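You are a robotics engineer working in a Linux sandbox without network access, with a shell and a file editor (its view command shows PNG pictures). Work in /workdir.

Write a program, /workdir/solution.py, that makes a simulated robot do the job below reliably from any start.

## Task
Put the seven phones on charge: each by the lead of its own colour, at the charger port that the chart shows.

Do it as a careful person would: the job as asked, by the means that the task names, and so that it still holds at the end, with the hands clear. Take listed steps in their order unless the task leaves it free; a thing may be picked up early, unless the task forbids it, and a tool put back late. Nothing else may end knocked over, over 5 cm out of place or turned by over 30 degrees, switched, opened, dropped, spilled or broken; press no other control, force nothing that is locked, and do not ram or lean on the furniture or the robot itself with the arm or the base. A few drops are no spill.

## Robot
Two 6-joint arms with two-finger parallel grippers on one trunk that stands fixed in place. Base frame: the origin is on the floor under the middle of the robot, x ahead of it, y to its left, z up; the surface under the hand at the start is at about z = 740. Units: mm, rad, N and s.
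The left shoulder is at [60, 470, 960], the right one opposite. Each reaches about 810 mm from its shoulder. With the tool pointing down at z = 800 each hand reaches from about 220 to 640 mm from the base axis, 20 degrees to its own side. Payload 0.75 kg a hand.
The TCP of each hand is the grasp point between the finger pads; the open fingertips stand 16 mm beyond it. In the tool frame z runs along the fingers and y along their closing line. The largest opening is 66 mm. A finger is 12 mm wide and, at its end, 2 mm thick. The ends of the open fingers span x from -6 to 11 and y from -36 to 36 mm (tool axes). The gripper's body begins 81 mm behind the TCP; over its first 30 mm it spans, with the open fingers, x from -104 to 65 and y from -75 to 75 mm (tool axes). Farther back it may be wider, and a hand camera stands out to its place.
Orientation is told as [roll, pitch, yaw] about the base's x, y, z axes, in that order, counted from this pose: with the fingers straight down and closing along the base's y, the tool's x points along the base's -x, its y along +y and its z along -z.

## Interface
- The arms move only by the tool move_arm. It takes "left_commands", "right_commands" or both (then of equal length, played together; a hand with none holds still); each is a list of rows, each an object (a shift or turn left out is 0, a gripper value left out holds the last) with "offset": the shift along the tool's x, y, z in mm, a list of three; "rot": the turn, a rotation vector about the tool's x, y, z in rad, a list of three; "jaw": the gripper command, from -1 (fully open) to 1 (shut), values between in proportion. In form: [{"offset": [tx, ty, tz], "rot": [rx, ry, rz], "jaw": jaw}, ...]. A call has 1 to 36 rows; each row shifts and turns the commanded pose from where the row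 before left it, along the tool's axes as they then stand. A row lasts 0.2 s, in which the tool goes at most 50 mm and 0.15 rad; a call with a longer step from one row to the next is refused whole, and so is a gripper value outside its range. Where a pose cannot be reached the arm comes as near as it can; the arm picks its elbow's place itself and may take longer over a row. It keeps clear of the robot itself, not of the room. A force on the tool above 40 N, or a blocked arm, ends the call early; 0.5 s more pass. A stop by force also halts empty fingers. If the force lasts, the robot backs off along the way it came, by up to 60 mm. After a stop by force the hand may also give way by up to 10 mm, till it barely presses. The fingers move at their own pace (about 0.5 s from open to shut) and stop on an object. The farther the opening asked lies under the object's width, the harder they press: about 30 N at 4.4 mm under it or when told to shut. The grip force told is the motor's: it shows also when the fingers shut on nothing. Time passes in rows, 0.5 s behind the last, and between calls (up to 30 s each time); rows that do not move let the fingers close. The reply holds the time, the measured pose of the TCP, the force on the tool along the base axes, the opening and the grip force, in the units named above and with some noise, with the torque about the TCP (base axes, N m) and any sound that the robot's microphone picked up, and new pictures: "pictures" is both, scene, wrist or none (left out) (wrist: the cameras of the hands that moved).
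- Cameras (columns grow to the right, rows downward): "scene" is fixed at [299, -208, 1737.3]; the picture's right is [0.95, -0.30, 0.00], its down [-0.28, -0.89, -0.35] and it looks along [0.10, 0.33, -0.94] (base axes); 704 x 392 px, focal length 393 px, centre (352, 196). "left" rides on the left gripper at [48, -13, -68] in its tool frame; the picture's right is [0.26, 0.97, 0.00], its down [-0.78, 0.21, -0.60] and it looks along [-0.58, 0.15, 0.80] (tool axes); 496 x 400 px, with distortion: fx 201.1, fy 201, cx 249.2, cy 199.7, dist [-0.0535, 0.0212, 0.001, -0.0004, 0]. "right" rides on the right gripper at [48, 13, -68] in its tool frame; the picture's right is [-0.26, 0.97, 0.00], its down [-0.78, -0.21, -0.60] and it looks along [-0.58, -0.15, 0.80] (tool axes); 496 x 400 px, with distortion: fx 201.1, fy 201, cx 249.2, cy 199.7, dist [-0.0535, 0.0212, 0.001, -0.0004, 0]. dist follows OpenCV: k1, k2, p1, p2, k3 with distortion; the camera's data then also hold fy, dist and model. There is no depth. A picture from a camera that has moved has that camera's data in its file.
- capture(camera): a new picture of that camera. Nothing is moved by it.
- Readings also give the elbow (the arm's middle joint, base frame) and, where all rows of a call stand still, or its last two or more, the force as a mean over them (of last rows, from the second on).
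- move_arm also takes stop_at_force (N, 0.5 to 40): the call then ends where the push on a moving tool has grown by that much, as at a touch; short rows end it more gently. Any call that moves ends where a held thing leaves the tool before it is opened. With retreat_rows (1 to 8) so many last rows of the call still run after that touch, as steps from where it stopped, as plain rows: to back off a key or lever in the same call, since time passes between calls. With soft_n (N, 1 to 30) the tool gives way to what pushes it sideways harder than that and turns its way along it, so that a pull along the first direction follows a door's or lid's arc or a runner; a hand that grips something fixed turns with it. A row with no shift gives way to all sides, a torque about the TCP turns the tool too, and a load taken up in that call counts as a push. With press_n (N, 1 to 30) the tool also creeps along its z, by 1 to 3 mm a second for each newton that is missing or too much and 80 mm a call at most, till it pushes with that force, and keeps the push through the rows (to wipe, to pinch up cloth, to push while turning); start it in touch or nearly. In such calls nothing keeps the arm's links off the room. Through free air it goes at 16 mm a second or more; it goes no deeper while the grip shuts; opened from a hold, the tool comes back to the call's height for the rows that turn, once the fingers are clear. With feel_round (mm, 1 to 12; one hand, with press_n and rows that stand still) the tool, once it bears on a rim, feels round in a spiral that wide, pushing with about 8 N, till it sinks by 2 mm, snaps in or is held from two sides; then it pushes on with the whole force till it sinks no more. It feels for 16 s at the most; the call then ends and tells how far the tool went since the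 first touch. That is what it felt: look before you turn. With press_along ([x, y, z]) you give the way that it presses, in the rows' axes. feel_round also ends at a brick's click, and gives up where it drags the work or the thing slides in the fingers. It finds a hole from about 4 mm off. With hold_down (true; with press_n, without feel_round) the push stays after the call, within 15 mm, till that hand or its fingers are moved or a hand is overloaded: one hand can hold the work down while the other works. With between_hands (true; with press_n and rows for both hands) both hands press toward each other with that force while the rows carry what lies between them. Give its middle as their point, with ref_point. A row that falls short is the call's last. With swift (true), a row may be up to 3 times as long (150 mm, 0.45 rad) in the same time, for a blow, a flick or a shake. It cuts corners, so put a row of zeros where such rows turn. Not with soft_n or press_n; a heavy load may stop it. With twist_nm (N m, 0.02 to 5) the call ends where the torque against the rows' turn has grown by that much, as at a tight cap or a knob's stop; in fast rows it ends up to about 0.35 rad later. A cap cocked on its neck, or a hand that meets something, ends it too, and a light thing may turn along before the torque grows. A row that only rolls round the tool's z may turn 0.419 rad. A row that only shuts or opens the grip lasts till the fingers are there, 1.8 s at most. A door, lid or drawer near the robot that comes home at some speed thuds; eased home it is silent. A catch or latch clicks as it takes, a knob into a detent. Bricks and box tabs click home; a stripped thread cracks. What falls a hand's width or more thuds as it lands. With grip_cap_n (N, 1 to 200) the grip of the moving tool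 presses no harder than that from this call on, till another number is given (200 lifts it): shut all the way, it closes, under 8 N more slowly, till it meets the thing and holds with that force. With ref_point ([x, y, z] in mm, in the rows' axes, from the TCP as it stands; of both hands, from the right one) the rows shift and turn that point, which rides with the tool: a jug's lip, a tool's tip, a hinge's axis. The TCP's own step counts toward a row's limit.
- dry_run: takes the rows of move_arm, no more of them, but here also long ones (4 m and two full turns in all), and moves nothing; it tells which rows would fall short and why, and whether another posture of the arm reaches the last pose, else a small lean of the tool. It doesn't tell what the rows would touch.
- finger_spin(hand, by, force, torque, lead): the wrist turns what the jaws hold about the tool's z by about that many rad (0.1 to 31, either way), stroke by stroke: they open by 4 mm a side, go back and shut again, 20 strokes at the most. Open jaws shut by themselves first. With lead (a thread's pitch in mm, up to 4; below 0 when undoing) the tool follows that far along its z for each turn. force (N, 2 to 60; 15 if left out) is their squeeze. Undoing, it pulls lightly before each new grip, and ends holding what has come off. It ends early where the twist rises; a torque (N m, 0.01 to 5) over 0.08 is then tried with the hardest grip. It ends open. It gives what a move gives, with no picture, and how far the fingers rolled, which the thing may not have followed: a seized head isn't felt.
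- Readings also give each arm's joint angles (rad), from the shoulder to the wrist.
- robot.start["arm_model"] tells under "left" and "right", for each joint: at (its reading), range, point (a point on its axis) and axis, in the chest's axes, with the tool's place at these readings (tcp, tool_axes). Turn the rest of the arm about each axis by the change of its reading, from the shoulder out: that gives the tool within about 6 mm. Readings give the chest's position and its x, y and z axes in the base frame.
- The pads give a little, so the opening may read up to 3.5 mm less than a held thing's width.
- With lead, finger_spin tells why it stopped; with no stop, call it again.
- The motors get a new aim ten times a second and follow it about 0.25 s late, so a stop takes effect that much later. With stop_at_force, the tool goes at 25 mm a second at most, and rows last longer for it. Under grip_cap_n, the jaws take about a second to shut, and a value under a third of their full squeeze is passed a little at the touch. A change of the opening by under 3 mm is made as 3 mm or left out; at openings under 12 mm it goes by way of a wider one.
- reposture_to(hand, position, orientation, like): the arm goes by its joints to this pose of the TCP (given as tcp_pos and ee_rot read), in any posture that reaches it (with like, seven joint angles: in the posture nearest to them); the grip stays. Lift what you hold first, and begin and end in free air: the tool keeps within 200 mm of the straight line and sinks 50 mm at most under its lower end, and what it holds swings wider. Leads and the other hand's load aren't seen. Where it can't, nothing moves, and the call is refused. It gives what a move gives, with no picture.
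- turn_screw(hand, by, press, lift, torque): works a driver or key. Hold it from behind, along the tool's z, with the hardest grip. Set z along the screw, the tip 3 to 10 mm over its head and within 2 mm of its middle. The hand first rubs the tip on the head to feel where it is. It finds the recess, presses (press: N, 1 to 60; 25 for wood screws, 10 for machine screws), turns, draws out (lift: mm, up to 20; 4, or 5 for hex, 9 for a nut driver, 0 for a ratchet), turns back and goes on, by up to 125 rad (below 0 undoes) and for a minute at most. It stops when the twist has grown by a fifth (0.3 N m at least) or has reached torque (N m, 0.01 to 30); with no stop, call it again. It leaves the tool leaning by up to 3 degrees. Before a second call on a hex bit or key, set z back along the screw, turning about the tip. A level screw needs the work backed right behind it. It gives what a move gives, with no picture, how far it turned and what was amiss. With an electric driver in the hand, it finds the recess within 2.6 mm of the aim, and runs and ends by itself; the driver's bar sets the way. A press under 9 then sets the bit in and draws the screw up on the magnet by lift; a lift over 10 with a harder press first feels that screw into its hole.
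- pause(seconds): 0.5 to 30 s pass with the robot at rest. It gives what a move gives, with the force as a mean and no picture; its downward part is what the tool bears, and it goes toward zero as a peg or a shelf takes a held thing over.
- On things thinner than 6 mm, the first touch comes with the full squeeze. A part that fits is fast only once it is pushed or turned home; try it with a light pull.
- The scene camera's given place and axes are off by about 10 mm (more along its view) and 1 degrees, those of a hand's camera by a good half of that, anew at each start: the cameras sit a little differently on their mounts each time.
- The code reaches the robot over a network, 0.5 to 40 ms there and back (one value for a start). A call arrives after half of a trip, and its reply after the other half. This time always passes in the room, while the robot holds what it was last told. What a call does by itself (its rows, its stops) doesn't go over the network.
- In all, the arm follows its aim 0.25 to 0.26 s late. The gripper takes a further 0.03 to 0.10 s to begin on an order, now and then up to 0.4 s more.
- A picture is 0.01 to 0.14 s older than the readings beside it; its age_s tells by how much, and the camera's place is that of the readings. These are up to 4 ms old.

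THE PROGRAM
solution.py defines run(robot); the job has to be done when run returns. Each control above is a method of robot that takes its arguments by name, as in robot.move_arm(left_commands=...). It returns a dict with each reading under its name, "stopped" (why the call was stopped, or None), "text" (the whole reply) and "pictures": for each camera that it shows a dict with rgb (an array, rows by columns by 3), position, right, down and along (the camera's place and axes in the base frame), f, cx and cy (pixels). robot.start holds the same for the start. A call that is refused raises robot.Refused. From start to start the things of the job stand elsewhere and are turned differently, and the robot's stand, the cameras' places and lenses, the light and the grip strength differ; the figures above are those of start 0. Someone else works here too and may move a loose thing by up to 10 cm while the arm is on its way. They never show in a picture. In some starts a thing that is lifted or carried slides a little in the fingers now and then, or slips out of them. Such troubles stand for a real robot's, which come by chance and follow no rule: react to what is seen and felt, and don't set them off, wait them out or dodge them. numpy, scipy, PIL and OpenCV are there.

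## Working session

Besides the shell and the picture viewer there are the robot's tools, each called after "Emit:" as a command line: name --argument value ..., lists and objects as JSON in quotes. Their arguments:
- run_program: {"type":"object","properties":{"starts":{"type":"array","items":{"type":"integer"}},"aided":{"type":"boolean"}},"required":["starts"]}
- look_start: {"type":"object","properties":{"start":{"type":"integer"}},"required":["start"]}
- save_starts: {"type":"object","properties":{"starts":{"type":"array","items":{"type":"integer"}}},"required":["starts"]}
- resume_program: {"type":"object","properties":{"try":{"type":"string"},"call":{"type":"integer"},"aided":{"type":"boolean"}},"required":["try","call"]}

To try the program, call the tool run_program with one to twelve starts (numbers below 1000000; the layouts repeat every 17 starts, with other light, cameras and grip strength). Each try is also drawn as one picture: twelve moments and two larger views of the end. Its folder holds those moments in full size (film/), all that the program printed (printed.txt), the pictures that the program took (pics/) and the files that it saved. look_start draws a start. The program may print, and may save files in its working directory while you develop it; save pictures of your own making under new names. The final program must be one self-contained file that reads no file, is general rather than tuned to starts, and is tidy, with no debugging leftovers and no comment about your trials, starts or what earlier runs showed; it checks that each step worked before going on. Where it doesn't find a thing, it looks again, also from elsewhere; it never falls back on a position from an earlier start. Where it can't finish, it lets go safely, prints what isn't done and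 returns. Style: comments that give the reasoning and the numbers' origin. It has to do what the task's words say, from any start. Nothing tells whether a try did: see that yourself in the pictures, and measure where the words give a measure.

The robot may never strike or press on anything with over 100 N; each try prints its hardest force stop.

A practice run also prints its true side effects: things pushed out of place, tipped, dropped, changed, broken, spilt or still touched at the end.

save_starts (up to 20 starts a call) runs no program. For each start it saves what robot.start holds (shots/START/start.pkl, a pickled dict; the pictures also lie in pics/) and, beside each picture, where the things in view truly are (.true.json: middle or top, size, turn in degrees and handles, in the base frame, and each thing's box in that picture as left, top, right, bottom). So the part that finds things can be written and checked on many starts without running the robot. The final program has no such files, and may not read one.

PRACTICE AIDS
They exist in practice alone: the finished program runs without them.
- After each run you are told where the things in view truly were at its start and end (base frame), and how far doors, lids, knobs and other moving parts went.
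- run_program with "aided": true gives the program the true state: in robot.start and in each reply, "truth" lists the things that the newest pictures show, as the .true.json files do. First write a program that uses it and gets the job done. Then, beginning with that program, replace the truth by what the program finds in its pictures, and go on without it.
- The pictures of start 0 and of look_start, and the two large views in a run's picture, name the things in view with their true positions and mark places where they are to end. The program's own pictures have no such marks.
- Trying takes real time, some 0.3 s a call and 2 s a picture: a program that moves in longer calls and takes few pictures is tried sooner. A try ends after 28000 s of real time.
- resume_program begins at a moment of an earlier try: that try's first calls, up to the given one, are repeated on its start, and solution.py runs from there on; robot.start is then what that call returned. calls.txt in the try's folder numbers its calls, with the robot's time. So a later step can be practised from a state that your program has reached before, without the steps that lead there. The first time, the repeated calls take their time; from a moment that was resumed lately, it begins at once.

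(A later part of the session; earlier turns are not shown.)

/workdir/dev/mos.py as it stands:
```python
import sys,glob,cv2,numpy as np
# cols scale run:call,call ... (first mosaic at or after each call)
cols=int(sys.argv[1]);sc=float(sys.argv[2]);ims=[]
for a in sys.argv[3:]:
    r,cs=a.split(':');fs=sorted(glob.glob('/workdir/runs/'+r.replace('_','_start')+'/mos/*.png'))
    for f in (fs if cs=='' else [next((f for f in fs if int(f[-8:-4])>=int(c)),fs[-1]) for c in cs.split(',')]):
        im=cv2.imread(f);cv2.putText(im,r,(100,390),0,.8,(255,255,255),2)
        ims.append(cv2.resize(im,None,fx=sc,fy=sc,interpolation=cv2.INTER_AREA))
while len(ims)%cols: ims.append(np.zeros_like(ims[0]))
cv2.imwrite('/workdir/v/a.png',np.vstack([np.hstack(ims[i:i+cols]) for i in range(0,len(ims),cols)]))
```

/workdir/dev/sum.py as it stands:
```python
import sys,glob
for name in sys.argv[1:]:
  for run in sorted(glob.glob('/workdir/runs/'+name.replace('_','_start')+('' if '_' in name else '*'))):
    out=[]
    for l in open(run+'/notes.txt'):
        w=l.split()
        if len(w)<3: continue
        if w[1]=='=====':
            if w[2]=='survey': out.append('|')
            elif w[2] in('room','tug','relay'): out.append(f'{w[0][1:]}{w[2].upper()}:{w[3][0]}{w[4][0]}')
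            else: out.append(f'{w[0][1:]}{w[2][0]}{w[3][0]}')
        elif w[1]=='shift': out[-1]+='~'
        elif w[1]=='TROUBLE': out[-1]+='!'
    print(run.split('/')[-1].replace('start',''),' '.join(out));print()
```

Emit:
run_program --starts '[115,106,104,117,107,103,23,127,111,114,109,13]' --aided true

```text
start 115: the program ran to its end; ended at 1450 s after 812 calls; force stops 6, the hardest at 40 N; side effects: none; picture: runs/031_start115/film.png
truly, at the start (base frame, mm): red lead middle [375.0, 221.0, 742.0]; wide red plug middle [468.0, 280.0, 744.0], turned -70.0 degrees; narrow red plug middle [482.0, 236.0, 744.0], turned -70.0 degrees; white lead middle [438.0, 304.0, 742.0]; wide white plug middle [530.0, 364.0, 744.0], turned -68.0 degrees; narrow white plug middle [545.0, 320.0, 744.0], turned -68.0 degrees; green lead middle [381.0, 18.0, 742.0]; wide green plug middle [481.0, 56.0, 744.0], turned -84.0 degrees; narrow green plug middle [492.0, 11.0, 744.0], turned -81.0 degrees; yellow lead middle [308.0, 117.0, 742.0]; wide yellow plug middle [391.0, 189.0, 744.0], turned -61.0 degrees; narrow yellow plug middle [412.0, 148.0, 744.0], turned -61.0 degrees; blue lead middle [287.0, -60.0, 742.0]; wide blue plug middle [394.0, -69.0, 744.0], turned -107.0 degrees; narrow blue plug middle [383.0, -113.0, 744.0], turned -109.0 degrees; purple lead middle [285.0, 23.0, 744.0]
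truly, at the end (base frame, mm): red lead middle [446.0, 274.0, 769.0]; wide red plug middle [500.0, 182.0, 760.0], turned -91.0 degrees; narrow red plug middle [550.0, 342.0, 796.0], turned -90.0 degrees; white lead middle [430.0, 232.0, 766.0]; wide white plug middle [500.0, 228.0, 760.0], turned -90.0 degrees; narrow white plug middle [550.0, 258.0, 795.0], turned 90.0 degrees; green lead middle [442.0, 130.0, 764.0]; wide green plug middle [500.0, 45.0, 760.0], turned -92.0 degrees; narrow green plug middle [550.0, 174.0, 795.0], turned -90.0 degrees; yellow lead middle [430.0, 96.0, 755.0]; wide yellow plug middle [499.0, 135.0, 760.0], turned -87.0 degrees; narrow yellow plug middle [550.0, 90.0, 795.0], turned -91.0 degrees; blue lead middle [428.0, 29.0, 760.0]; wide blue plug middle [500.0, 90.0, 760.0], turned -90.0 degrees; narrow blue plug middle [550.0, 6.0, 795.0], turned -92.0 degrees; purple lead middle [431.0, -93.0, 761.0]
All seven phones are on charge.

start 106: the program ran to its end; ended at 2498 s after 1426 calls; force stops 5, the hardest at 40 N; side effects: none; picture: runs/031_start106/film.png
truly, at the start (base frame, mm): red lead middle [314.0, 289.0, 744.0]; wide red plug middle [409.0, 346.0, 745.0], turned -72.0 degrees; narrow red plug middle [422.0, 297.0, 744.0], turned -71.0 degrees; white lead middle [276.0, 388.0, 742.0]; wide white plug middle [347.0, 472.0, 744.0], turned -53.0 degrees; narrow white plug middle [374.0, 434.0, 744.0], turned -53.0 degrees; green lead middle [391.0, 71.0, 743.0]; wide green plug middle [470.0, 147.0, 744.0], turned -59.0 degrees; narrow green plug middle [492.0, 107.0, 744.0], turned -59.0 degrees; yellow lead middle [368.0, 282.0, 742.0]; wide yellow plug middle [470.0, 241.0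, 744.0], turned -123.0 degrees; narrow yellow plug middle [443.0, 204.0, 744.0], turned -124.0 degrees; blue lead middle [285.0, -118.0, 742.0]; wide blue plug middle [370.0, -48.0, 744.0], turned -62.0 degrees; narrow blue plug middle [389.0, -89.0, 744.0], turned -62.0 degrees; purple lead middle [362.0, 37.0, 743.0]
truly, at the end (base frame, mm): red lead middle [448.0, 325.0, 761.0]; wide red plug middle [500.0, 232.0, 760.0], turned -91.0 degrees; narrow red plug middle [550.0, 392.0, 795.0], turned -89.0 degrees; white lead middle [440.0, 330.0, 763.0]; wide white plug middle [500.0, 278.0, 760.0], turned -91.0 degrees; narrow white plug middle [550.0, 308.0, 795.0], turned -90.0 degrees; green lead middle [387.0, 82.0, 748.0]; wide green plug middle [500.0, 94.0, 760.0], turned -91.0 degrees; narrow green plug middle [460.0, 124.0, 744.0], turned -39.0 degrees; yellow lead middle [453.0, 118.0, 762.0]; wide yellow plug middle [500.0, 186.0, 760.0], turned -89.0 degrees; narrow yellow plug middle [550.0, 140.0, 795.0], turned -90.0 degrees; blue lead middle [431.0, 75.0, 758.0]; wide blue plug middle [500.0, 140.0, 760.0], turned -90.0 degrees; narrow blue plug middle [550.0, 56.0, 795.0], turned -91.0 degrees; purple lead middle [432.0, -46.0, 760.0]
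stopped in row 9 (left hand): the held thing left the tool; the commanded pose is now the measured one.
The narrow green plug: the fingers shut on something else than the plug alone.
The narrow green plug: the plug is not where it was seen.
The wide green plug: the plug does not go in.
The wide green plug: the plug does not go in.
The wide green plug: the fingers missed the cord.
The wide green plug: the fingers are too far forward for the plug to go home.
The wide green plug: the plug cannot be made out between the fingers.
The wide green plug: its cord cannot be followed.
Not plugged in: the narrow green plug.

start 104: the program ran to its end; ended at 1472 s after 774 calls; force stops 2, the hardest at 40 N; side effects: none; picture: runs/031_start104/film.png
truly, at the start (base frame, mm): red lead middle [339.0, 298.0, 742.0]; wide red plug middle [449.0, 303.0, 744.0], turned -99.0 degrees; narrow red plug middle [440.0, 258.0, 744.0], turned -99.0 degrees; white lead middle [412.0, 377.0, 742.0]; wide white plug middle [485.0, 460.0, 744.0], turned -54.0 degrees; narrow white plug middle [511.0, 422.0, 744.0], turned -54.0 degrees; green lead middle [379.0, 160.0, 743.0]; wide green plug middle [488.0, 154.0, 744.0], turned -104.0 degrees; narrow green plug middle [475.0, 111.0, 744.0], turned -102.0 degrees; yellow lead middle [286.0, 169.0, 743.0]; wide yellow plug middle [395.0, 200.0, 744.0], turned -85.0 degrees; narrow yellow plug middle [390.0, 154.0, 744.0], turned -85.0 degrees; blue lead middle [305.0, -131.0, 742.0]; wide blue plug middle [401.0, -78.0, 744.0], turned -74.0 degrees; narrow blue plug middle [412.0, -123.0, 744.0], turned -74.0 degrees; purple lead middle [295.0, -28.0, 742.0]
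truly, at the end (base frame, mm): red lead middle [448.0, 275.0, 762.0]; wide red plug middle [500.0, 182.0, 760.0], turned -90.0 degrees; narrow red plug middle [550.0, 342.0, 795.0], turned -90.0 degrees; white lead middle [442.0, 281.0, 764.0]; wide white plug middle [500.0, 228.0, 760.0], turned -90.0 degrees; narrow white plug middle [550.0, 258.0, 795.0], turned -91.0 degrees; green lead middle [457.0, 113.0, 769.0]; wide green plug middle [500.0, 44.0, 760.0], turned -90.0 degrees; narrow green plug middle [550.0, 174.0, 796.0], turned -91.0 degrees; yellow lead middle [438.0, 88.0, 769.0]; wide yellow plug middle [500.0, 136.0, 760.0], turned -92.0 degrees; narrow yellow plug middle [550.0, 90.0, 795.0], turned -91.0 degrees; blue lead middle [428.0, 27.0, 760.0]; wide blue plug middle [500.0, 90.0, 760.0], turned -90.0 degrees; narrow blue plug middle [550.0, 6.0, 795.0], turned -92.0 degrees; purple lead middle [431.0, -94.0, 763.0]
The narrow blue plug: the fingers shut on something else than the plug alone.
All seven phones are on charge.

start 117: the program ran to its end; ended at 2996 s after 1413 calls; force stops 4, the hardest at 40 N; side effects: none; picture: runs/031_start117/film.png
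truly, at the start (base frame, mm): red lead middle [384.0, 207.0, 742.0]; wide red plug middle [481.0, 257.0, 744.0], turned -75.0 degrees; narrow red plug middle [491.0, 212.0, 744.0], turned -75.0 degrees; white lead middle [397.0, 467.0, 742.0]; wide white plug middle [502.0, 434.0, 744.0], turned -120.0 degrees; narrow white plug middle [477.0, 395.0, 744.0], turned -120.0 degrees; green lead middle [384.0, 98.0, 744.0]; wide green plug middle [487.0, 132.0, 744.0], turned -85.0 degrees; narrow green plug middle [492.0, 87.0, 744.0], turned -86.0 degrees; yellow lead middle [301.0, 98.0, 744.0]; wide yellow plug middle [405.0, 138.0, 744.0], turned -83.0 degrees; narrow yellow plug middle [408.0, 91.0, 744.0], turned -79.0 degrees; blue lead middle [392.0, -180.0, 742.0]; wide blue plug middle [477.0, -134.0, 744.0], turned -54.0 degrees; narrow blue plug middle [503.0, -172.0, 744.0], turned -54.0 degrees; purple lead middle [364.0, 53.0, 743.0]
truly, at the end (base frame, mm): red lead middle [448.0, 275.0, 761.0]; wide red plug middle [500.0, 182.0, 760.0], turned -90.0 degrees; narrow red plug middle [550.0, 342.0, 795.0], turned -89.0 degrees; white lead middle [448.0, 290.0, 781.0]; wide white plug middle [500.0, 228.0, 760.0], turned -89.0 degrees; narrow white plug middle [550.0, 258.0, 796.0], turned 90.0 degrees; green lead middle [447.0, 127.0, 756.0]; wide green plug middle [500.0, 45.0, 760.0], turned -94.0 degrees; narrow green plug middle [550.0, 174.0, 795.0], turned -89.0 degrees; yellow lead middle [407.0, 150.0, 767.0]; wide yellow plug middle [351.0, 247.0, 750.0], turned -77.0 degrees; narrow yellow plug middle [550.0, 90.0, 796.0], turned 92.0 degrees; blue lead middle [426.0, 41.0, 761.0]; wide blue plug middle [500.0, 90.0, 760.0], turned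 -90.0 degrees; narrow blue plug middle [550.0, 6.0, 795.0], turned -90.0 degrees; purple lead middle [431.0, -92.0, 760.0]
The wide yellow plug: the fingers are 7.9 mm apart, which is not the plug's width.
The wide yellow plug: the fingers are 7.9 mm apart, which is not the plug's width.
The wide yellow plug: the fingers are 7.9 mm apart, which is not the plug's width.
The wide yellow plug: the fingers are 7.9 mm apart, which is not the plug's width.
The narrow white plug: the fingers are 6.9 mm apart, which is not the plug's width.
The narrow white plug: the fingers are 6.9 mm apart, which is not the plug's width.
The narrow white plug: the fingers missed the cord.
The wide yellow plug: the fingers are 7.9 mm apart, which is not the plug's width.
The wide yellow plug: the fingers are 7.9 mm apart, which is not the plug's width.
The wide yellow plug: the plug is not to be seen.
The wide yellow plug: the fingers missed the cord.
The wide yellow plug: the plug is not to be seen.
The wide yellow plug: the fingers missed the cord.
The wide yellow plug: the fingers are 7.9 mm apart, which is not the plug's width.
The wide yellow plug: the fingers are 7.9 mm apart, which is not the plug's width.
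The wide yellow plug: the fingers are 7.9 mm apart, which is not the plug's width.
The wide yellow plug: the fingers are 7.9 mm apart, which is not the plug's width.
The wide yellow plug: the fingers are 7.9 mm apart, which is not the plug's width.
The wide yellow plug: the fingers are 7.9 mm apart, which is not the plug's width.
The wide yellow plug: the fingers are 7.9 mm apart, which is not the plug's width.
The wide yellow plug: the fingers are 7.9 mm apart, which is not the plug's width.
The wide yellow plug: the fingers are 7.9 mm apart, which is not the plug's width.
The wide yellow plug: the fingers missed the cord.
The wide yellow plug: the fingers are 7.9 mm apart, which is not the plug's width.
Not plugged in: the wide yellow plug.

start 107: the program ran to its end; ended at 1377 s after 777 calls; force stops 2, the hardest at 40 N; side effects: none; picture: runs/031_start107/film.png
truly, at the start (base frame, mm): red lead middle [407.0, 319.0, 744.0]; wide red plug middle [498.0, 376.0, 744.0], turned -103.0 degrees; narrow red plug middle [486.0, 332.0, 744.0], turned -103.0 degrees; white lead middle [320.0, 286.0, 742.0]; wide white plug middle [417.0, 340.0, 744.0], turned -73.0 degrees; narrow white plug middle [428.0, 295.0, 744.0], turned -73.0 degrees; green lead middle [277.0, 87.0, 742.0]; wide green plug middle [387.0, 96.0, 744.0], turned -97.0 degrees; narrow green plug middle [378.0, 51.0, 744.0], turned -97.0 degrees; yellow lead middle [279.0, 150.0, 742.0]; wide yellow plug middle [386.0, 176.0, 744.0], turned -88.0 degrees; narrow yellow plug middle [385.0, 130.0, 744.0], turned -88.0 degrees; blue lead middle [376.0, -104.0, 742.0]; wide blue plug middle [481.0, -71.0, 744.0], turned -85.0 degrees; narrow blue plug middle [483.0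, -118.0, 744.0], turned -85.0 degrees; purple lead middle [407.0, 50.0, 742.0]
truly, at the end (base frame, mm): red lead middle [456.0, 272.0, 761.0]; wide red plug middle [500.0, 182.0, 760.0], turned -91.0 degrees; narrow red plug middle [550.0, 342.0, 796.0], turned -89.0 degrees; white lead middle [444.0, 283.0, 766.0]; wide white plug middle [500.0, 228.0, 760.0], turned -90.0 degrees; narrow white plug middle [550.0, 258.0, 796.0], turned -91.0 degrees; green lead middle [442.0, 131.0, 763.0]; wide green plug middle [500.0, 45.0, 760.0], turned -93.0 degrees; narrow green plug middle [550.0, 174.0, 795.0], turned -89.0 degrees; yellow lead middle [430.0, 84.0, 761.0]; wide yellow plug middle [500.0, 136.0, 760.0], turned -90.0 degrees; narrow yellow plug middle [550.0, 90.0, 795.0], turned -89.0 degrees; blue lead middle [451.0, -2.0, 759.0]; wide blue plug middle [500.0, 90.0, 760.0], turned -89.0 degrees; narrow blue plug middle [550.0, 6.0, 795.0], turned -89.0 degrees; purple lead middle [471.0, -123.0, 758.0]
All seven phones are on charge.

start 103: the program ran to its end; ended at 1326 s after 740 calls; force stops 3, the hardest at 40 N; side effects: none; picture: runs/031_start103/film.png
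truly, at the start (base frame, mm): red lead middle [412.0, 334.0, 744.0]; wide red plug middle [520.0, 365.0, 744.0], turned -104.0 degrees; narrow red plug middle [506.0, 321.0, 744.0], turned -105.0 degrees; white lead middle [333.0, 344.0, 742.0]; wide white plug middle [427.0, 403.0, 744.0], turned -70.0 degrees; narrow white plug middle [440.0, 359.0, 744.0], turned -70.0 degrees; green lead middle [287.0, 57.0, 742.0]; wide green plug middle [388.0, 100.0, 744.0], turned -80.0 degrees; narrow green plug middle [395.0, 54.0, 744.0], turned -80.0 degrees; yellow lead middle [304.0, 218.0, 742.0]; wide yellow plug middle [412.0, 239.0, 744.0], turned -91.0 degrees; narrow yellow plug middle [409.0, 193.0, 744.0], turned -91.0 degrees; blue lead middle [276.0, -42.0, 742.0]; wide blue plug middle [379.0, -81.0, 744.0], turned -123.0 degrees; narrow blue plug middle [352.0, -118.0, 744.0], turned -123.0 degrees; purple lead middle [371.0, 59.0, 746.0]
truly, at the end (base frame, mm): red lead middle [452.0, 273.0, 762.0]; wide red plug middle [500.0, 182.0, 760.0], turned -91.0 degrees; narrow red plug middle [550.0, 342.0, 795.0], turned -90.0 degrees; white lead middle [440.0, 279.0, 764.0]; wide white plug middle [500.0, 228.0, 760.0], turned -91.0 degrees; narrow white plug middle [550.0, 258.0, 796.0], turned -90.0 degrees; green lead middle [449.0, 129.0, 759.0]; wide green plug middle [500.0, 44.0, 760.0], turned -92.0 degrees; narrow green plug middle [550.0, 174.0, 796.0], turned -91.0 degrees; yellow lead middle [430.0, 84.0, 763.0]; wide yellow plug middle [500.0, 136.0, 760.0], turned -90.0 degrees; narrow yellow plug middle [550.0, 90.0, 795.0], turned -89.0 degrees; blue lead middle [427.0, 29.0, 759.0]; wide blue plug middle [500.0, 90.0, 760.0], turned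 -89.0 degrees; narrow blue plug middle [550.0, 7.0, 795.0], turned -92.0 degrees; purple lead middle [433.0, -92.0, 764.0]
The narrow green plug: the plug cannot be made out between the fingers.
All seven phones are on charge.

start 23: the program ran to its end; ended at 1591 s after 820 calls; force stops 5, the hardest at 40 N; side effects: none; picture: runs/031_start23/film.png
truly, at the start (base frame, mm): red lead middle [377.0, 193.0, 743.0]; wide red plug middle [484.0, 220.0, 744.0], turned -88.0 degrees; narrow red plug middle [482.0, 174.0, 744.0], turned -88.0 degrees; white lead middle [364.0, 413.0, 742.0]; wide white plug middle [462.0, 466.0, 744.0], turned -74.0 degrees; narrow white plug middle [472.0, 421.0, 744.0], turned -74.0 degrees; green lead middle [326.0, 59.0, 742.0]; wide green plug middle [431.0, 93.0, 744.0], turned -84.0 degrees; narrow green plug middle [434.0, 47.0, 744.0], turned -84.0 degrees; yellow lead middle [302.0, 206.0, 743.0]; wide yellow plug middle [411.0, 198.0, 745.0], turned -107.0 degrees; narrow yellow plug middle [396.0, 151.0, 744.0], turned -112.0 degrees; blue lead middle [411.0, -187.0, 746.0]; wide blue plug middle [513.0, -151.0, 744.0], turned -82.0 degrees; narrow blue plug middle [517.0, -196.0, 744.0], turned -82.0 degrees; purple lead middle [320.0, -63.0, 742.0]
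truly, at the end (base frame, mm): red lead middle [449.0, 275.0, 762.0]; wide red plug middle [501.0, 182.0, 760.0], turned -90.0 degrees; narrow red plug middle [550.0, 341.0, 795.0], turned -88.0 degrees; white lead middle [444.0, 283.0, 765.0]; wide white plug middle [500.0, 228.0, 760.0], turned -91.0 degrees; narrow white plug middle [550.0, 258.0, 796.0], turned -91.0 degrees; green lead middle [443.0, 129.0, 761.0]; wide green plug middle [500.0, 44.0, 760.0], turned -90.0 degrees; narrow green plug middle [550.0, 174.0, 795.0], turned -90.0 degrees; yellow lead middle [428.0, 87.0, 763.0]; wide yellow plug middle [500.0, 136.0, 760.0], turned -90.0 degrees; narrow yellow plug middle [550.0, 90.0, 795.0], turned -90.0 degrees; blue lead middle [429.0, 30.0, 756.0]; wide blue plug middle [500.0, 90.0, 760.0], turned -91.0 degrees; narrow blue plug middle [550.0, 6.0, 795.0], turned -91.0 degrees; purple lead middle [430.0, -95.0, 759.0]
The narrow orange plug: the plug is not to be seen.
The wide orange plug: the plug is not to be seen.
The narrow orange plug: the plug is not to be seen.
All seven phones are on charge.

start 127: the program ran to its end; ended at 1494 s after 808 calls; force stops 3, the hardest at 40 N; side effects: none; picture: runs/031_start127/film.png
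truly, at the start (base frame, mm): red lead middle [250.0, 216.0, 742.0]; wide red plug middle [326.0, 295.0, 744.0], turned -56.0 degrees; narrow red plug middle [350.0, 256.0, 744.0], turned -56.0 degrees; white lead middle [345.0, 347.0, 742.0]; wide white plug middle [452.0, 372.0, 744.0], turned -89.0 degrees; narrow white plug middle [451.0, 326.0, 744.0], turned -89.0 degrees; green lead middle [278.0, 82.0, 742.0]; wide green plug middle [380.0, 123.0, 744.0], turned -80.0 degrees; narrow green plug middle [385.0, 78.0, 744.0], turned -80.0 degrees; yellow lead middle [356.0, 119.0, 743.0]; wide yellow plug middle [463.0, 148.0, 744.0], turned -88.0 degrees; narrow yellow plug middle [463.0, 102.0, 744.0], turned -88.0 degrees; blue lead middle [284.0, -134.0, 742.0]; wide blue plug middle [382.0, -85.0, 744.0], turned -76.0 degrees; narrow blue plug middle [391.0, -130.0, 744.0], turned -76.0 degrees; purple lead middle [288.0, -60.0, 742.0]
truly, at the end (base frame, mm): red lead middle [448.0, 272.0, 768.0]; wide red plug middle [500.0, 182.0, 760.0], turned -90.0 degrees; narrow red plug middle [550.0, 341.0, 795.0], turned -86.0 degrees; white lead middle [434.0, 271.0, 763.0]; wide white plug middle [500.0, 228.0, 760.0], turned -90.0 degrees; narrow white plug middle [550.0, 258.0, 796.0], turned -90.0 degrees; green lead middle [442.0, 128.0, 765.0]; wide green plug middle [500.0, 44.0, 760.0], turned -91.0 degrees; narrow green plug middle [550.0, 174.0, 795.0], turned -90.0 degrees; yellow lead middle [429.0, 106.0, 756.0]; wide yellow plug middle [500.0, 136.0, 760.0], turned -91.0 degrees; narrow yellow plug middle [550.0, 90.0, 795.0], turned -91.0 degrees; blue lead middle [428.0, 29.0, 761.0]; wide blue plug middle [500.0, 90.0, 760.0], turned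 -90.0 degrees; narrow blue plug middle [550.0, 6.0, 796.0], turned -89.0 degrees; purple lead middle [432.0, -93.0, 761.0]
The narrow blue plug: the fingers shut on something else than the plug alone.
The narrow blue plug: the fingers shut on something else than the plug alone.
All seven phones are on charge.

start 111: the program ran to its end; ended at 2701 s after 1281 calls; force stops 2, the hardest at 42 N; side effects: none; picture: runs/031_start111/film.png
truly, at the start (base frame, mm): red lead middle [283.0, 310.0, 742.0]; wide red plug middle [389.0, 282.0, 744.0], turned -117.0 degrees; narrow red plug middle [366.0, 242.0, 744.0], turned -117.0 degrees; white lead middle [397.0, 444.0, 742.0]; wide white plug middle [505.0, 420.0, 744.0], turned -114.0 degrees; narrow white plug middle [484.0, 379.0, 744.0], turned -114.0 degrees; green lead middle [298.0, 120.0, 743.0]; wide green plug middle [407.0, 99.0, 744.0], turned -113.0 degrees; narrow green plug middle [387.0, 58.0, 744.0], turned -113.0 degrees; yellow lead middle [340.0, 195.0, 742.0]; wide yellow plug middle [450.0, 206.0, 744.0], turned -97.0 degrees; narrow yellow plug middle [442.0, 160.0, 744.0], turned -97.0 degrees; blue lead middle [382.0, -2.0, 742.0]; wide blue plug middle [483.0, -45.0, 744.0], turned -125.0 degrees; narrow blue plug middle [455.0, -81.0, 744.0], turned -125.0 degrees; purple lead middle [367.0, 114.0, 742.0]
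truly, at the end (base frame, mm): red lead middle [448.0, 274.0, 762.0]; wide red plug middle [500.0, 182.0, 760.0], turned -91.0 degrees; narrow red plug middle [550.0, 341.0, 795.0], turned -87.0 degrees; white lead middle [441.0, 280.0, 764.0]; wide white plug middle [500.0, 228.0, 760.0], turned -90.0 degrees; narrow white plug middle [550.0, 258.0, 796.0], turned -90.0 degrees; green lead middle [443.0, 82.0, 767.0]; wide green plug middle [500.0, 44.0, 760.0], turned -91.0 degrees; narrow green plug middle [548.0, 170.0, 795.0], turned -74.0 degrees; yellow lead middle [427.0, 96.0, 759.0]; wide yellow plug middle [501.0, 136.0, 760.0], turned -90.0 degrees; narrow yellow plug middle [550.0, 90.0, 795.0], turned -90.0 degrees; blue lead middle [431.0, 24.0, 758.0]; wide blue plug middle [500.0, 90.0, 760.0], turned -90.0 degrees; narrow blue plug middle [550.0, 6.0, 795.0], turned -89.0 degrees; purple lead middle [340.0, 96.0, 750.0]
The wide purple plug: the fingers shut on something else than the plug alone.
The wide purple plug: the fingers are 8.2 mm apart, which is not the plug's width.
The wide purple plug: the fingers missed the cord.
The wide purple plug: the fingers are 7.9 mm apart, which is not the plug's width.
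The wide purple plug: the fingers are 7.9 mm apart, which is not the plug's width.
The wide purple plug: the fingers are 7.9 mm apart, which is not the plug's width.
The wide purple plug: the fingers are 7.9 mm apart, which is not the plug's width.
The wide purple plug: neither it nor its cord lies where a hand can take it.
The wide purple plug: stopped in row 4 (right hand): the force on the tool passed its limit at 42 N (the readings are from after the stop) (hand on the robot's body); the commanded pose is now the measured one.
The wide purple plug: the fingers are 7.9 mm apart, which is not the plug's width.
The wide purple plug: neither it nor its cord lies where a hand can take it.
The wide purple plug: the right hand stopped short.
The wide purple plug: the plug is not to be seen.
The wide purple plug: the plug is not to be seen.
The wide purple plug: the fingers are 7.9 mm apart, which is not the plug's width.
The wide purple plug: the fingers are 7.9 mm apart, which is not the plug's width.
The wide purple plug: the plug is not to be seen.
Not plugged in: the wide purple plug, the narrow purple plug.

start 114: the program ran to its end; ended at 2953 s after 1451 calls; force stops 6, the hardest at 40 N; side effects: none; picture: runs/031_start114/film.png
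truly, at the start (base frame, mm): red lead middle [252.0, 260.0, 742.0]; wide red plug middle [359.0, 284.0, 744.0], turned -90.0 degrees; narrow red plug middle [357.0, 238.0, 744.0], turned -90.0 degrees; white lead middle [333.0, 421.0, 742.0]; wide white plug middle [443.0, 435.0, 744.0], turned -95.0 degrees; narrow white plug middle [436.0, 390.0, 744.0], turned -95.0 degrees; green lead middle [275.0, 135.0, 742.0]; wide green plug middle [380.0, 170.0, 744.0], turned -84.0 degrees; narrow green plug middle [383.0, 124.0, 744.0], turned -84.0 degrees; yellow lead middle [371.0, 187.0, 743.0]; wide yellow plug middle [474.0, 221.0, 744.0], turned -84.0 degrees; narrow yellow plug middle [477.0, 175.0, 744.0], turned -84.0 degrees; blue lead middle [298.0, -40.0, 743.0]; wide blue plug middle [408.0, -37.0, 745.0], turned -98.0 degrees; narrow blue plug middle [398.0, -80.0, 744.0], turned -101.0 degrees; purple lead middle [338.0, 11.0, 743.0]
truly, at the end (base frame, mm): red lead middle [443.0, 326.0, 768.0]; wide red plug middle [500.0, 232.0, 760.0], turned -91.0 degrees; narrow red plug middle [550.0, 392.0, 796.0], turned -90.0 degrees; white lead middle [443.0, 332.0, 763.0]; wide white plug middle [500.0, 278.0, 760.0], turned -91.0 degrees; narrow white plug middle [550.0, 308.0, 795.0], turned -90.0 degrees; green lead middle [440.0, 177.0, 766.0]; wide green plug middle [500.0, 94.0, 760.0], turned -91.0 degrees; narrow green plug middle [550.0, 224.0, 795.0], turned -90.0 degrees; yellow lead middle [429.0, 134.0, 757.0]; wide yellow plug middle [500.0, 186.0, 760.0], turned -90.0 degrees; narrow yellow plug middle [548.0, 137.0, 795.0], turned -76.0 degrees; blue lead middle [431.0, 79.0, 756.0]; wide blue plug middle [500.0, 140.0, 760.0], turned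 -89.0 degrees; narrow blue plug middle [550.0, 56.0, 795.0], turned -90.0 degrees; purple lead middle [323.0, -8.0, 756.0]
The narrow purple plug: stopped in row 3 (right hand): the force on the tool passed its limit at 40 N (the readings are from after the stop); the commanded pose is now the measured one.
The narrow purple plug: the plug cannot be made out between the fingers.
The narrow purple plug: the fingers missed the cord.
The narrow purple plug: the plug is not where it was seen.
The narrow purple plug: the plug is not where it was seen.
The narrow yellow plug: stopped in row 5 (left hand): the held thing left the tool; the commanded pose is now the measured one.
The narrow orange plug: the fingers are too far forward for the plug to go home.
The narrow purple plug: the fingers are 7.0 mm apart, which is not the plug's width.
The narrow purple plug: the plug is not where it was seen.
The narrow purple plug: the fingers missed the cord.
The narrow purple plug: the plug is not where it was seen.
The narrow purple plug: the plug cannot be made out between the fingers.
The narrow purple plug: the plug is not where it was seen.
The narrow purple plug: the plug is not where it was seen.
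The narrow purple plug: the fingers missed the cord.
The narrow purple plug: the plug is not to be seen.
The narrow purple plug: the fingers missed the cord.
The narrow purple plug: the plug is not where it was seen.
The narrow purple plug: the plug is not where it was seen.
The narrow purple plug: the plug is not where it was seen.
The narrow purple plug: the plug is not where it was seen.
The narrow purple plug: the fingers missed the cord.
The narrow purple plug: the plug cannot be made out between the fingers.
The narrow purple plug: the plug cannot be made out between the fingers.
The narrow purple plug: the right hand stopped short.
the right hand stopped short.
The narrow purple plug: the plug cannot be made out between the fingers.
Not plugged in: the wide purple plug, the narrow purple plug.

start 109: the program ran to its end; ended at 1271 s after 705 calls; force stops 4, the hardest at 40 N; side effects: none; picture: runs/031_start109/film.png
truly, at the start (base frame, mm): red lead middle [273.0, 314.0, 742.0]; wide red plug middle [381.0, 294.0, 744.0], turned -113.0 degrees; narrow red plug middle [361.0, 252.0, 744.0], turned -113.0 degrees; white lead middle [389.0, 362.0, 742.0]; wide white plug middle [475.0, 430.0, 744.0], turned -64.0 degrees; narrow white plug middle [494.0, 388.0, 744.0], turned -64.0 degrees; green lead middle [348.0, 129.0, 742.0]; wide green plug middle [458.0, 124.0, 744.0], turned -104.0 degrees; narrow green plug middle [445.0, 80.0, 744.0], turned -104.0 degrees; yellow lead middle [264.0, 212.0, 743.0]; wide yellow plug middle [370.0, 177.0, 744.0], turned -120.0 degrees; narrow yellow plug middle [342.0, 139.0, 744.0], turned -119.0 degrees; blue lead middle [264.0, -111.0, 742.0]; wide blue plug middle [367.0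, -72.0, 744.0], turned -81.0 degrees; narrow blue plug middle [371.0, -117.0, 744.0], turned -81.0 degrees; purple lead middle [333.0, -38.0, 742.0]
truly, at the end (base frame, mm): red lead middle [448.0, 275.0, 762.0]; wide red plug middle [500.0, 182.0, 760.0], turned -91.0 degrees; narrow red plug middle [550.0, 342.0, 795.0], turned -88.0 degrees; white lead middle [442.0, 281.0, 765.0]; wide white plug middle [500.0, 228.0, 760.0], turned -90.0 degrees; narrow white plug middle [550.0, 258.0, 796.0], turned -90.0 degrees; green lead middle [442.0, 130.0, 765.0]; wide green plug middle [500.0, 44.0, 760.0], turned -91.0 degrees; narrow green plug middle [550.0, 174.0, 795.0], turned -90.0 degrees; yellow lead middle [437.0, 93.0, 755.0]; wide yellow plug middle [500.0, 136.0, 760.0], turned -90.0 degrees; narrow yellow plug middle [550.0, 90.0, 795.0], turned -92.0 degrees; blue lead middle [428.0, 28.0, 760.0]; wide blue plug middle [500.0, 90.0, 760.0], turned -89.0 degrees; narrow blue plug middle [550.0, 6.0, 795.0], turned -90.0 degrees; purple lead middle [431.0, -93.0, 763.0]
All seven phones are on charge.

start 13: the program ran to its end; ended at 1813 s after 956 calls; force stops 4, the hardest at 40 N; side effects: none; picture: runs/031_start13/film.png
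truly, at the start (base frame, mm): red lead middle [375.0, 221.0, 742.0]; wide red plug middle [468.0, 280.0, 744.0], turned -70.0 degrees; narrow red plug middle [482.0, 236.0, 744.0], turned -70.0 degrees; white lead middle [438.0, 304.0, 742.0]; wide white plug middle [530.0, 364.0, 744.0], turned -68.0 degrees; narrow white plug middle [545.0, 320.0, 744.0], turned -68.0 degrees; green lead middle [381.0, 18.0, 742.0]; wide green plug middle [481.0, 56.0, 744.0], turned -84.0 degrees; narrow green plug middle [492.0, 11.0, 744.0], turned -81.0 degrees; yellow lead middle [308.0, 117.0, 742.0]; wide yellow plug middle [391.0, 189.0, 744.0], turned -61.0 degrees; narrow yellow plug middle [412.0, 148.0, 744.0], turned -61.0 degrees; blue lead middle [287.0, -60.0, 742.0]; wide blue plug middle [394.0, -69.0, 744.0], turned -107.0 degrees; narrow blue plug middle [383.0, -113.0, 744.0], turned -109.0 degrees; purple lead middle [285.0, 23.0, 744.0]
truly, at the end (base frame, mm): red lead middle [446.0, 274.0, 768.0]; wide red plug middle [500.0, 182.0, 760.0], turned -91.0 degrees; narrow red plug middle [550.0, 342.0, 796.0], turned -90.0 degrees; white lead middle [431.0, 234.0, 767.0]; wide white plug middle [500.0, 228.0, 760.0], turned -90.0 degrees; narrow white plug middle [550.0, 258.0, 795.0], turned 90.0 degrees; green lead middle [443.0, 130.0, 761.0]; wide green plug middle [500.0, 44.0, 760.0], turned -92.0 degrees; narrow green plug middle [550.0, 174.0, 795.0], turned -90.0 degrees; yellow lead middle [463.0, 77.0, 756.0]; wide yellow plug middle [499.0, 137.0, 760.0], turned -92.0 degrees; narrow yellow plug middle [549.0, 90.0, 796.0], turned -91.0 degrees; blue lead middle [429.0, 29.0, 759.0]; wide blue plug middle [500.0, 90.0, 760.0], turned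 -89.0 degrees; narrow blue plug middle [550.0, 7.0, 795.0], turned -93.0 degrees; purple lead middle [433.0, -93.0, 759.0]
The narrow blue plug: the fingers shut on something else than the plug alone.
The narrow blue plug: the plug is not where it was seen.
The wide green plug: the right hand stopped short.
While laying the plug down, stopped in row 4 (right hand): the force on the tool passed its limit at 40 N (the readings are from after the stop); the commanded pose is now the measured one.
The wide green plug: the fingers shut on something else than the plug alone.
The wide green plug: the fingers shut on something else than the plug alone.
All seven phones are on charge.
```

```bash
cd /workdir; python dev/sum.py 031 | cut -c1-700; grep -h "beneath\| relay " runs/031_start{106,117,111,114}/notes.txt | grep -v 'beneath$' | cut -c1-150
```

```text
031_103 | 34ROOM:bn~ 52ROOM:bw~ 69pn 132pw | 183ROOM:yn~ 200ROOM:gn~ 218gw 253gn! 272gn | 319bw 357bn | 406yn 440yw | 489rw 525rn | 573ww 609wn | 652ow 689on |

031_104 | 48RELAY:gx | 79ROOM:yn~ 100gw 134gn | 180ROOM:bw~ 198ROOM:bn~ 216pn 251pw | 298bw~ 316bw 352bn! 377bn | 447yw 479yn | 526rw 563rn | 610ww 644wn | 688ow 722on |

031_106 | 33RELAY:px! | 62ROOM:yw~ 79rw 115rn | 162ww 201wn | 243ROOM:bn~ 260ROOM:bw~ 277pn 314pw | 358ROOM:yn~ 376ROOM:gn~! 399ROOM:gn 412gn! 431gn 477gw 509gw! 673gw! 846TUG:gw! 857gw! 962gw! 1050TUG:gw! | 1060ROOM:gw~ 1081bw 1115bn 1132bn | 1199yw 1233yn | 1278ow~ 1295ow 1334on | 1381gw |

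031_107 | 34ROOM:pn~ 51ROOM:gn~ 68bw~ 86bw 123bn | 200ROOM:ww~ 217ROOM:wn~ 234rw 270rn | 321ww 357wn 372wn | 416ROOM:yw~ 434ROOM:yn~ 451gw 487gn | 533pn 568pw | 613yn 647yw | 691ow 725on |

031_109 | 37ROOM:bn~ 54pn 89pw | 139rw 174rn | 219ww 253wn | 302ROOM:gn~ 319ROOM:gw~ 336yn 371yw | 416gw 451gn | 494bw~ 511bw 549bn | 617ow 652on |

031_111 | 32ROOM:pn~ 51ROOM:yn~ 68ROOM:pw~ 85ROOM:gn~ 102gw 136gn | 193bw 229bn | 280pn 317pw~ 335pw! 360pw! 390TUG:pw! 402pw 431pw! 461pw! | 493yn 527yw | 574rw 611rn | 658ww 697wn | 739ow 773on | 818pw! 846pw! 867TUG:pw 880pw! 896pw! 907TUG:pw 920pw! | 951pw! 969pw! 999TUG:pw 1013pw~ 1046pw! 1062TUG:pw 1075pw | 1116pw! 1129TUG:pw 1146pw~ 1180pw! 1211pw! 1243TUG:pw 1257pw! |

031_114 | 33ww 68wn | 117ROOM:pn~ 135ROOM:pw~ 153bw 188bn | 239pw 266pw 300pn! 347pn! 387TUG:pn! 398pn 425pn! 434pn! 451TUG:pn | 477ROOM:gn~ 494yn! 531yw | 575ROOM:rn~ 593rw 627rn | 673gw 691gw 727gn | 770ow~ 787ow 823on! 871on | 913pn~ 943pn! 972pn! 990TUG:pn! 1002pn! 1019pn! 1050TUG:pn | 1073pn! 1091pn! 1109TUG:pn! 1120pn! 1133TUG:pn! 1144pn! 1150pn! | 1179pn! 1198pn! 1217TUG:pn! 1228pn! 1263pn! 1282TUG:pn!! 1297pn! | 1339ow 1383on |

031_115 | 38ROOM:rw~ 56ROOM:rn~ 73ww 121wn | 168ROOM:rn~ 186rw 221rn | 270ROOM:bn~ 287ROOM:bw~ 304pn 340pw | 387ROOM:gw~ 405yn 440yw | 485ROOM:gn~ 502gw 522gw 556gn 573gn | 620bw 658bn | 726ow 762on |

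031_117 | 38RELAY:gx | 75RELAY:px | 112ROOM:yw~ 130ROOM:yn~ 147gw 186gn | 242yn 259yn 314yw 331yw! 359yw 378yw! 394TUG:yw 407yw! 435yw! | 469bw~ 486bw 524bn | 579pn~ 596pn 632pw | 690ROOM:yw~ 709rw 747rn | 792ww 828wn! 856wn! 884TUG:wn! 895wn | 942ow 977on | 1022yw! 1041yw! 1069TUG:yw 1082yw! 1093TUG:yw! 1105yw! 1116TUG:yw! | 1137yw! 1157yw! 1176TUG:yw 1189yw! 1217yw! 1236TUG:yw 1249yw! | 1286yw! 1303yw! 1319TUG:yw 1332yw! 1360yw! 1376TUG:yw! 1387yw! |

031_127 | 35ROOM:bn~ 52ROOM:bw~ 69pn 103pw | 150ROOM:gn~ 167yn 222yw | 271rw 307rn | 359ww 416wn | 461gw 490gw 525gn | 569bw 610bn! 634bn! 659TUG:bn 673bn | 717ow 754on |

031_13 | 42ROOM:rw~ 60ROOM:rn~ 77ww 125wn | 173rw 208rn | 256ROOM:bn~! 279ROOM:bn~! 299ROOM:bw~ 316pn 362pw | 412ROOM:gw~ 430yn 465yw | 511gw! 533gw! 560TUG:gw 574gw! 599gw 644gn | 692bw~ 709bw 746bn | 794ow 823ow 857on | 902pn |

031_23 |! 47RELAY:rx | 80ROOM:yw~ 98rw 134rn | 181ww 218wn | 261ROOM:gn~ 279gw 314gn | 362ROOM:ow! 373ROOM:ow 387pn 422pw | 472bw~ 489bw 524bn | 576yn 612yw | 654ow 703on 733on! 744TUG:on 758on |

#33 beneath (purple green) (green purple) (yellow red)
#33 ===== relay purple x
#34   relay purple -3.92 [-207.6  -122.87    2.  ] -23.61 -90.00 -40 1.91 left
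#62 beneath (green purple) (yellow red)
#162 beneath (green purple)
#243 beneath (green purple)
#38 beneath (purple yellow) (yellow green) (green purple) (purple green) (blue purple)
#38 ===== relay green x
#40   relay green 4.62 [-162.78   27.19    2.  ] 14.29 90.00 20 1.76 left
#75 beneath (purple yellow) (yellow green) (purple green) (green purple) (yellow purple) (blue purple)
#75 ===== relay purple x
#77   relay purple -3.96 [-158.55   51.63    2.  ] -4.51 90.00 180 2.03 left
#112 beneath (yellow green)
#242 beneath (red yellow)
#469 beneath (red yellow)
#579 beneath (red yellow)
#690 beneath (red yellow)
#32 beneath (purple green)
#33 beneath (purple blue) (green yellow)
#117 beneath (purple blue) (green yellow)
#239 beneath (green yellow)
#477 beneath (green yellow)
```

```bash
cd /workdir; python dev/mos.py 2 0.8 031_111:
```

```text
(no output)
```

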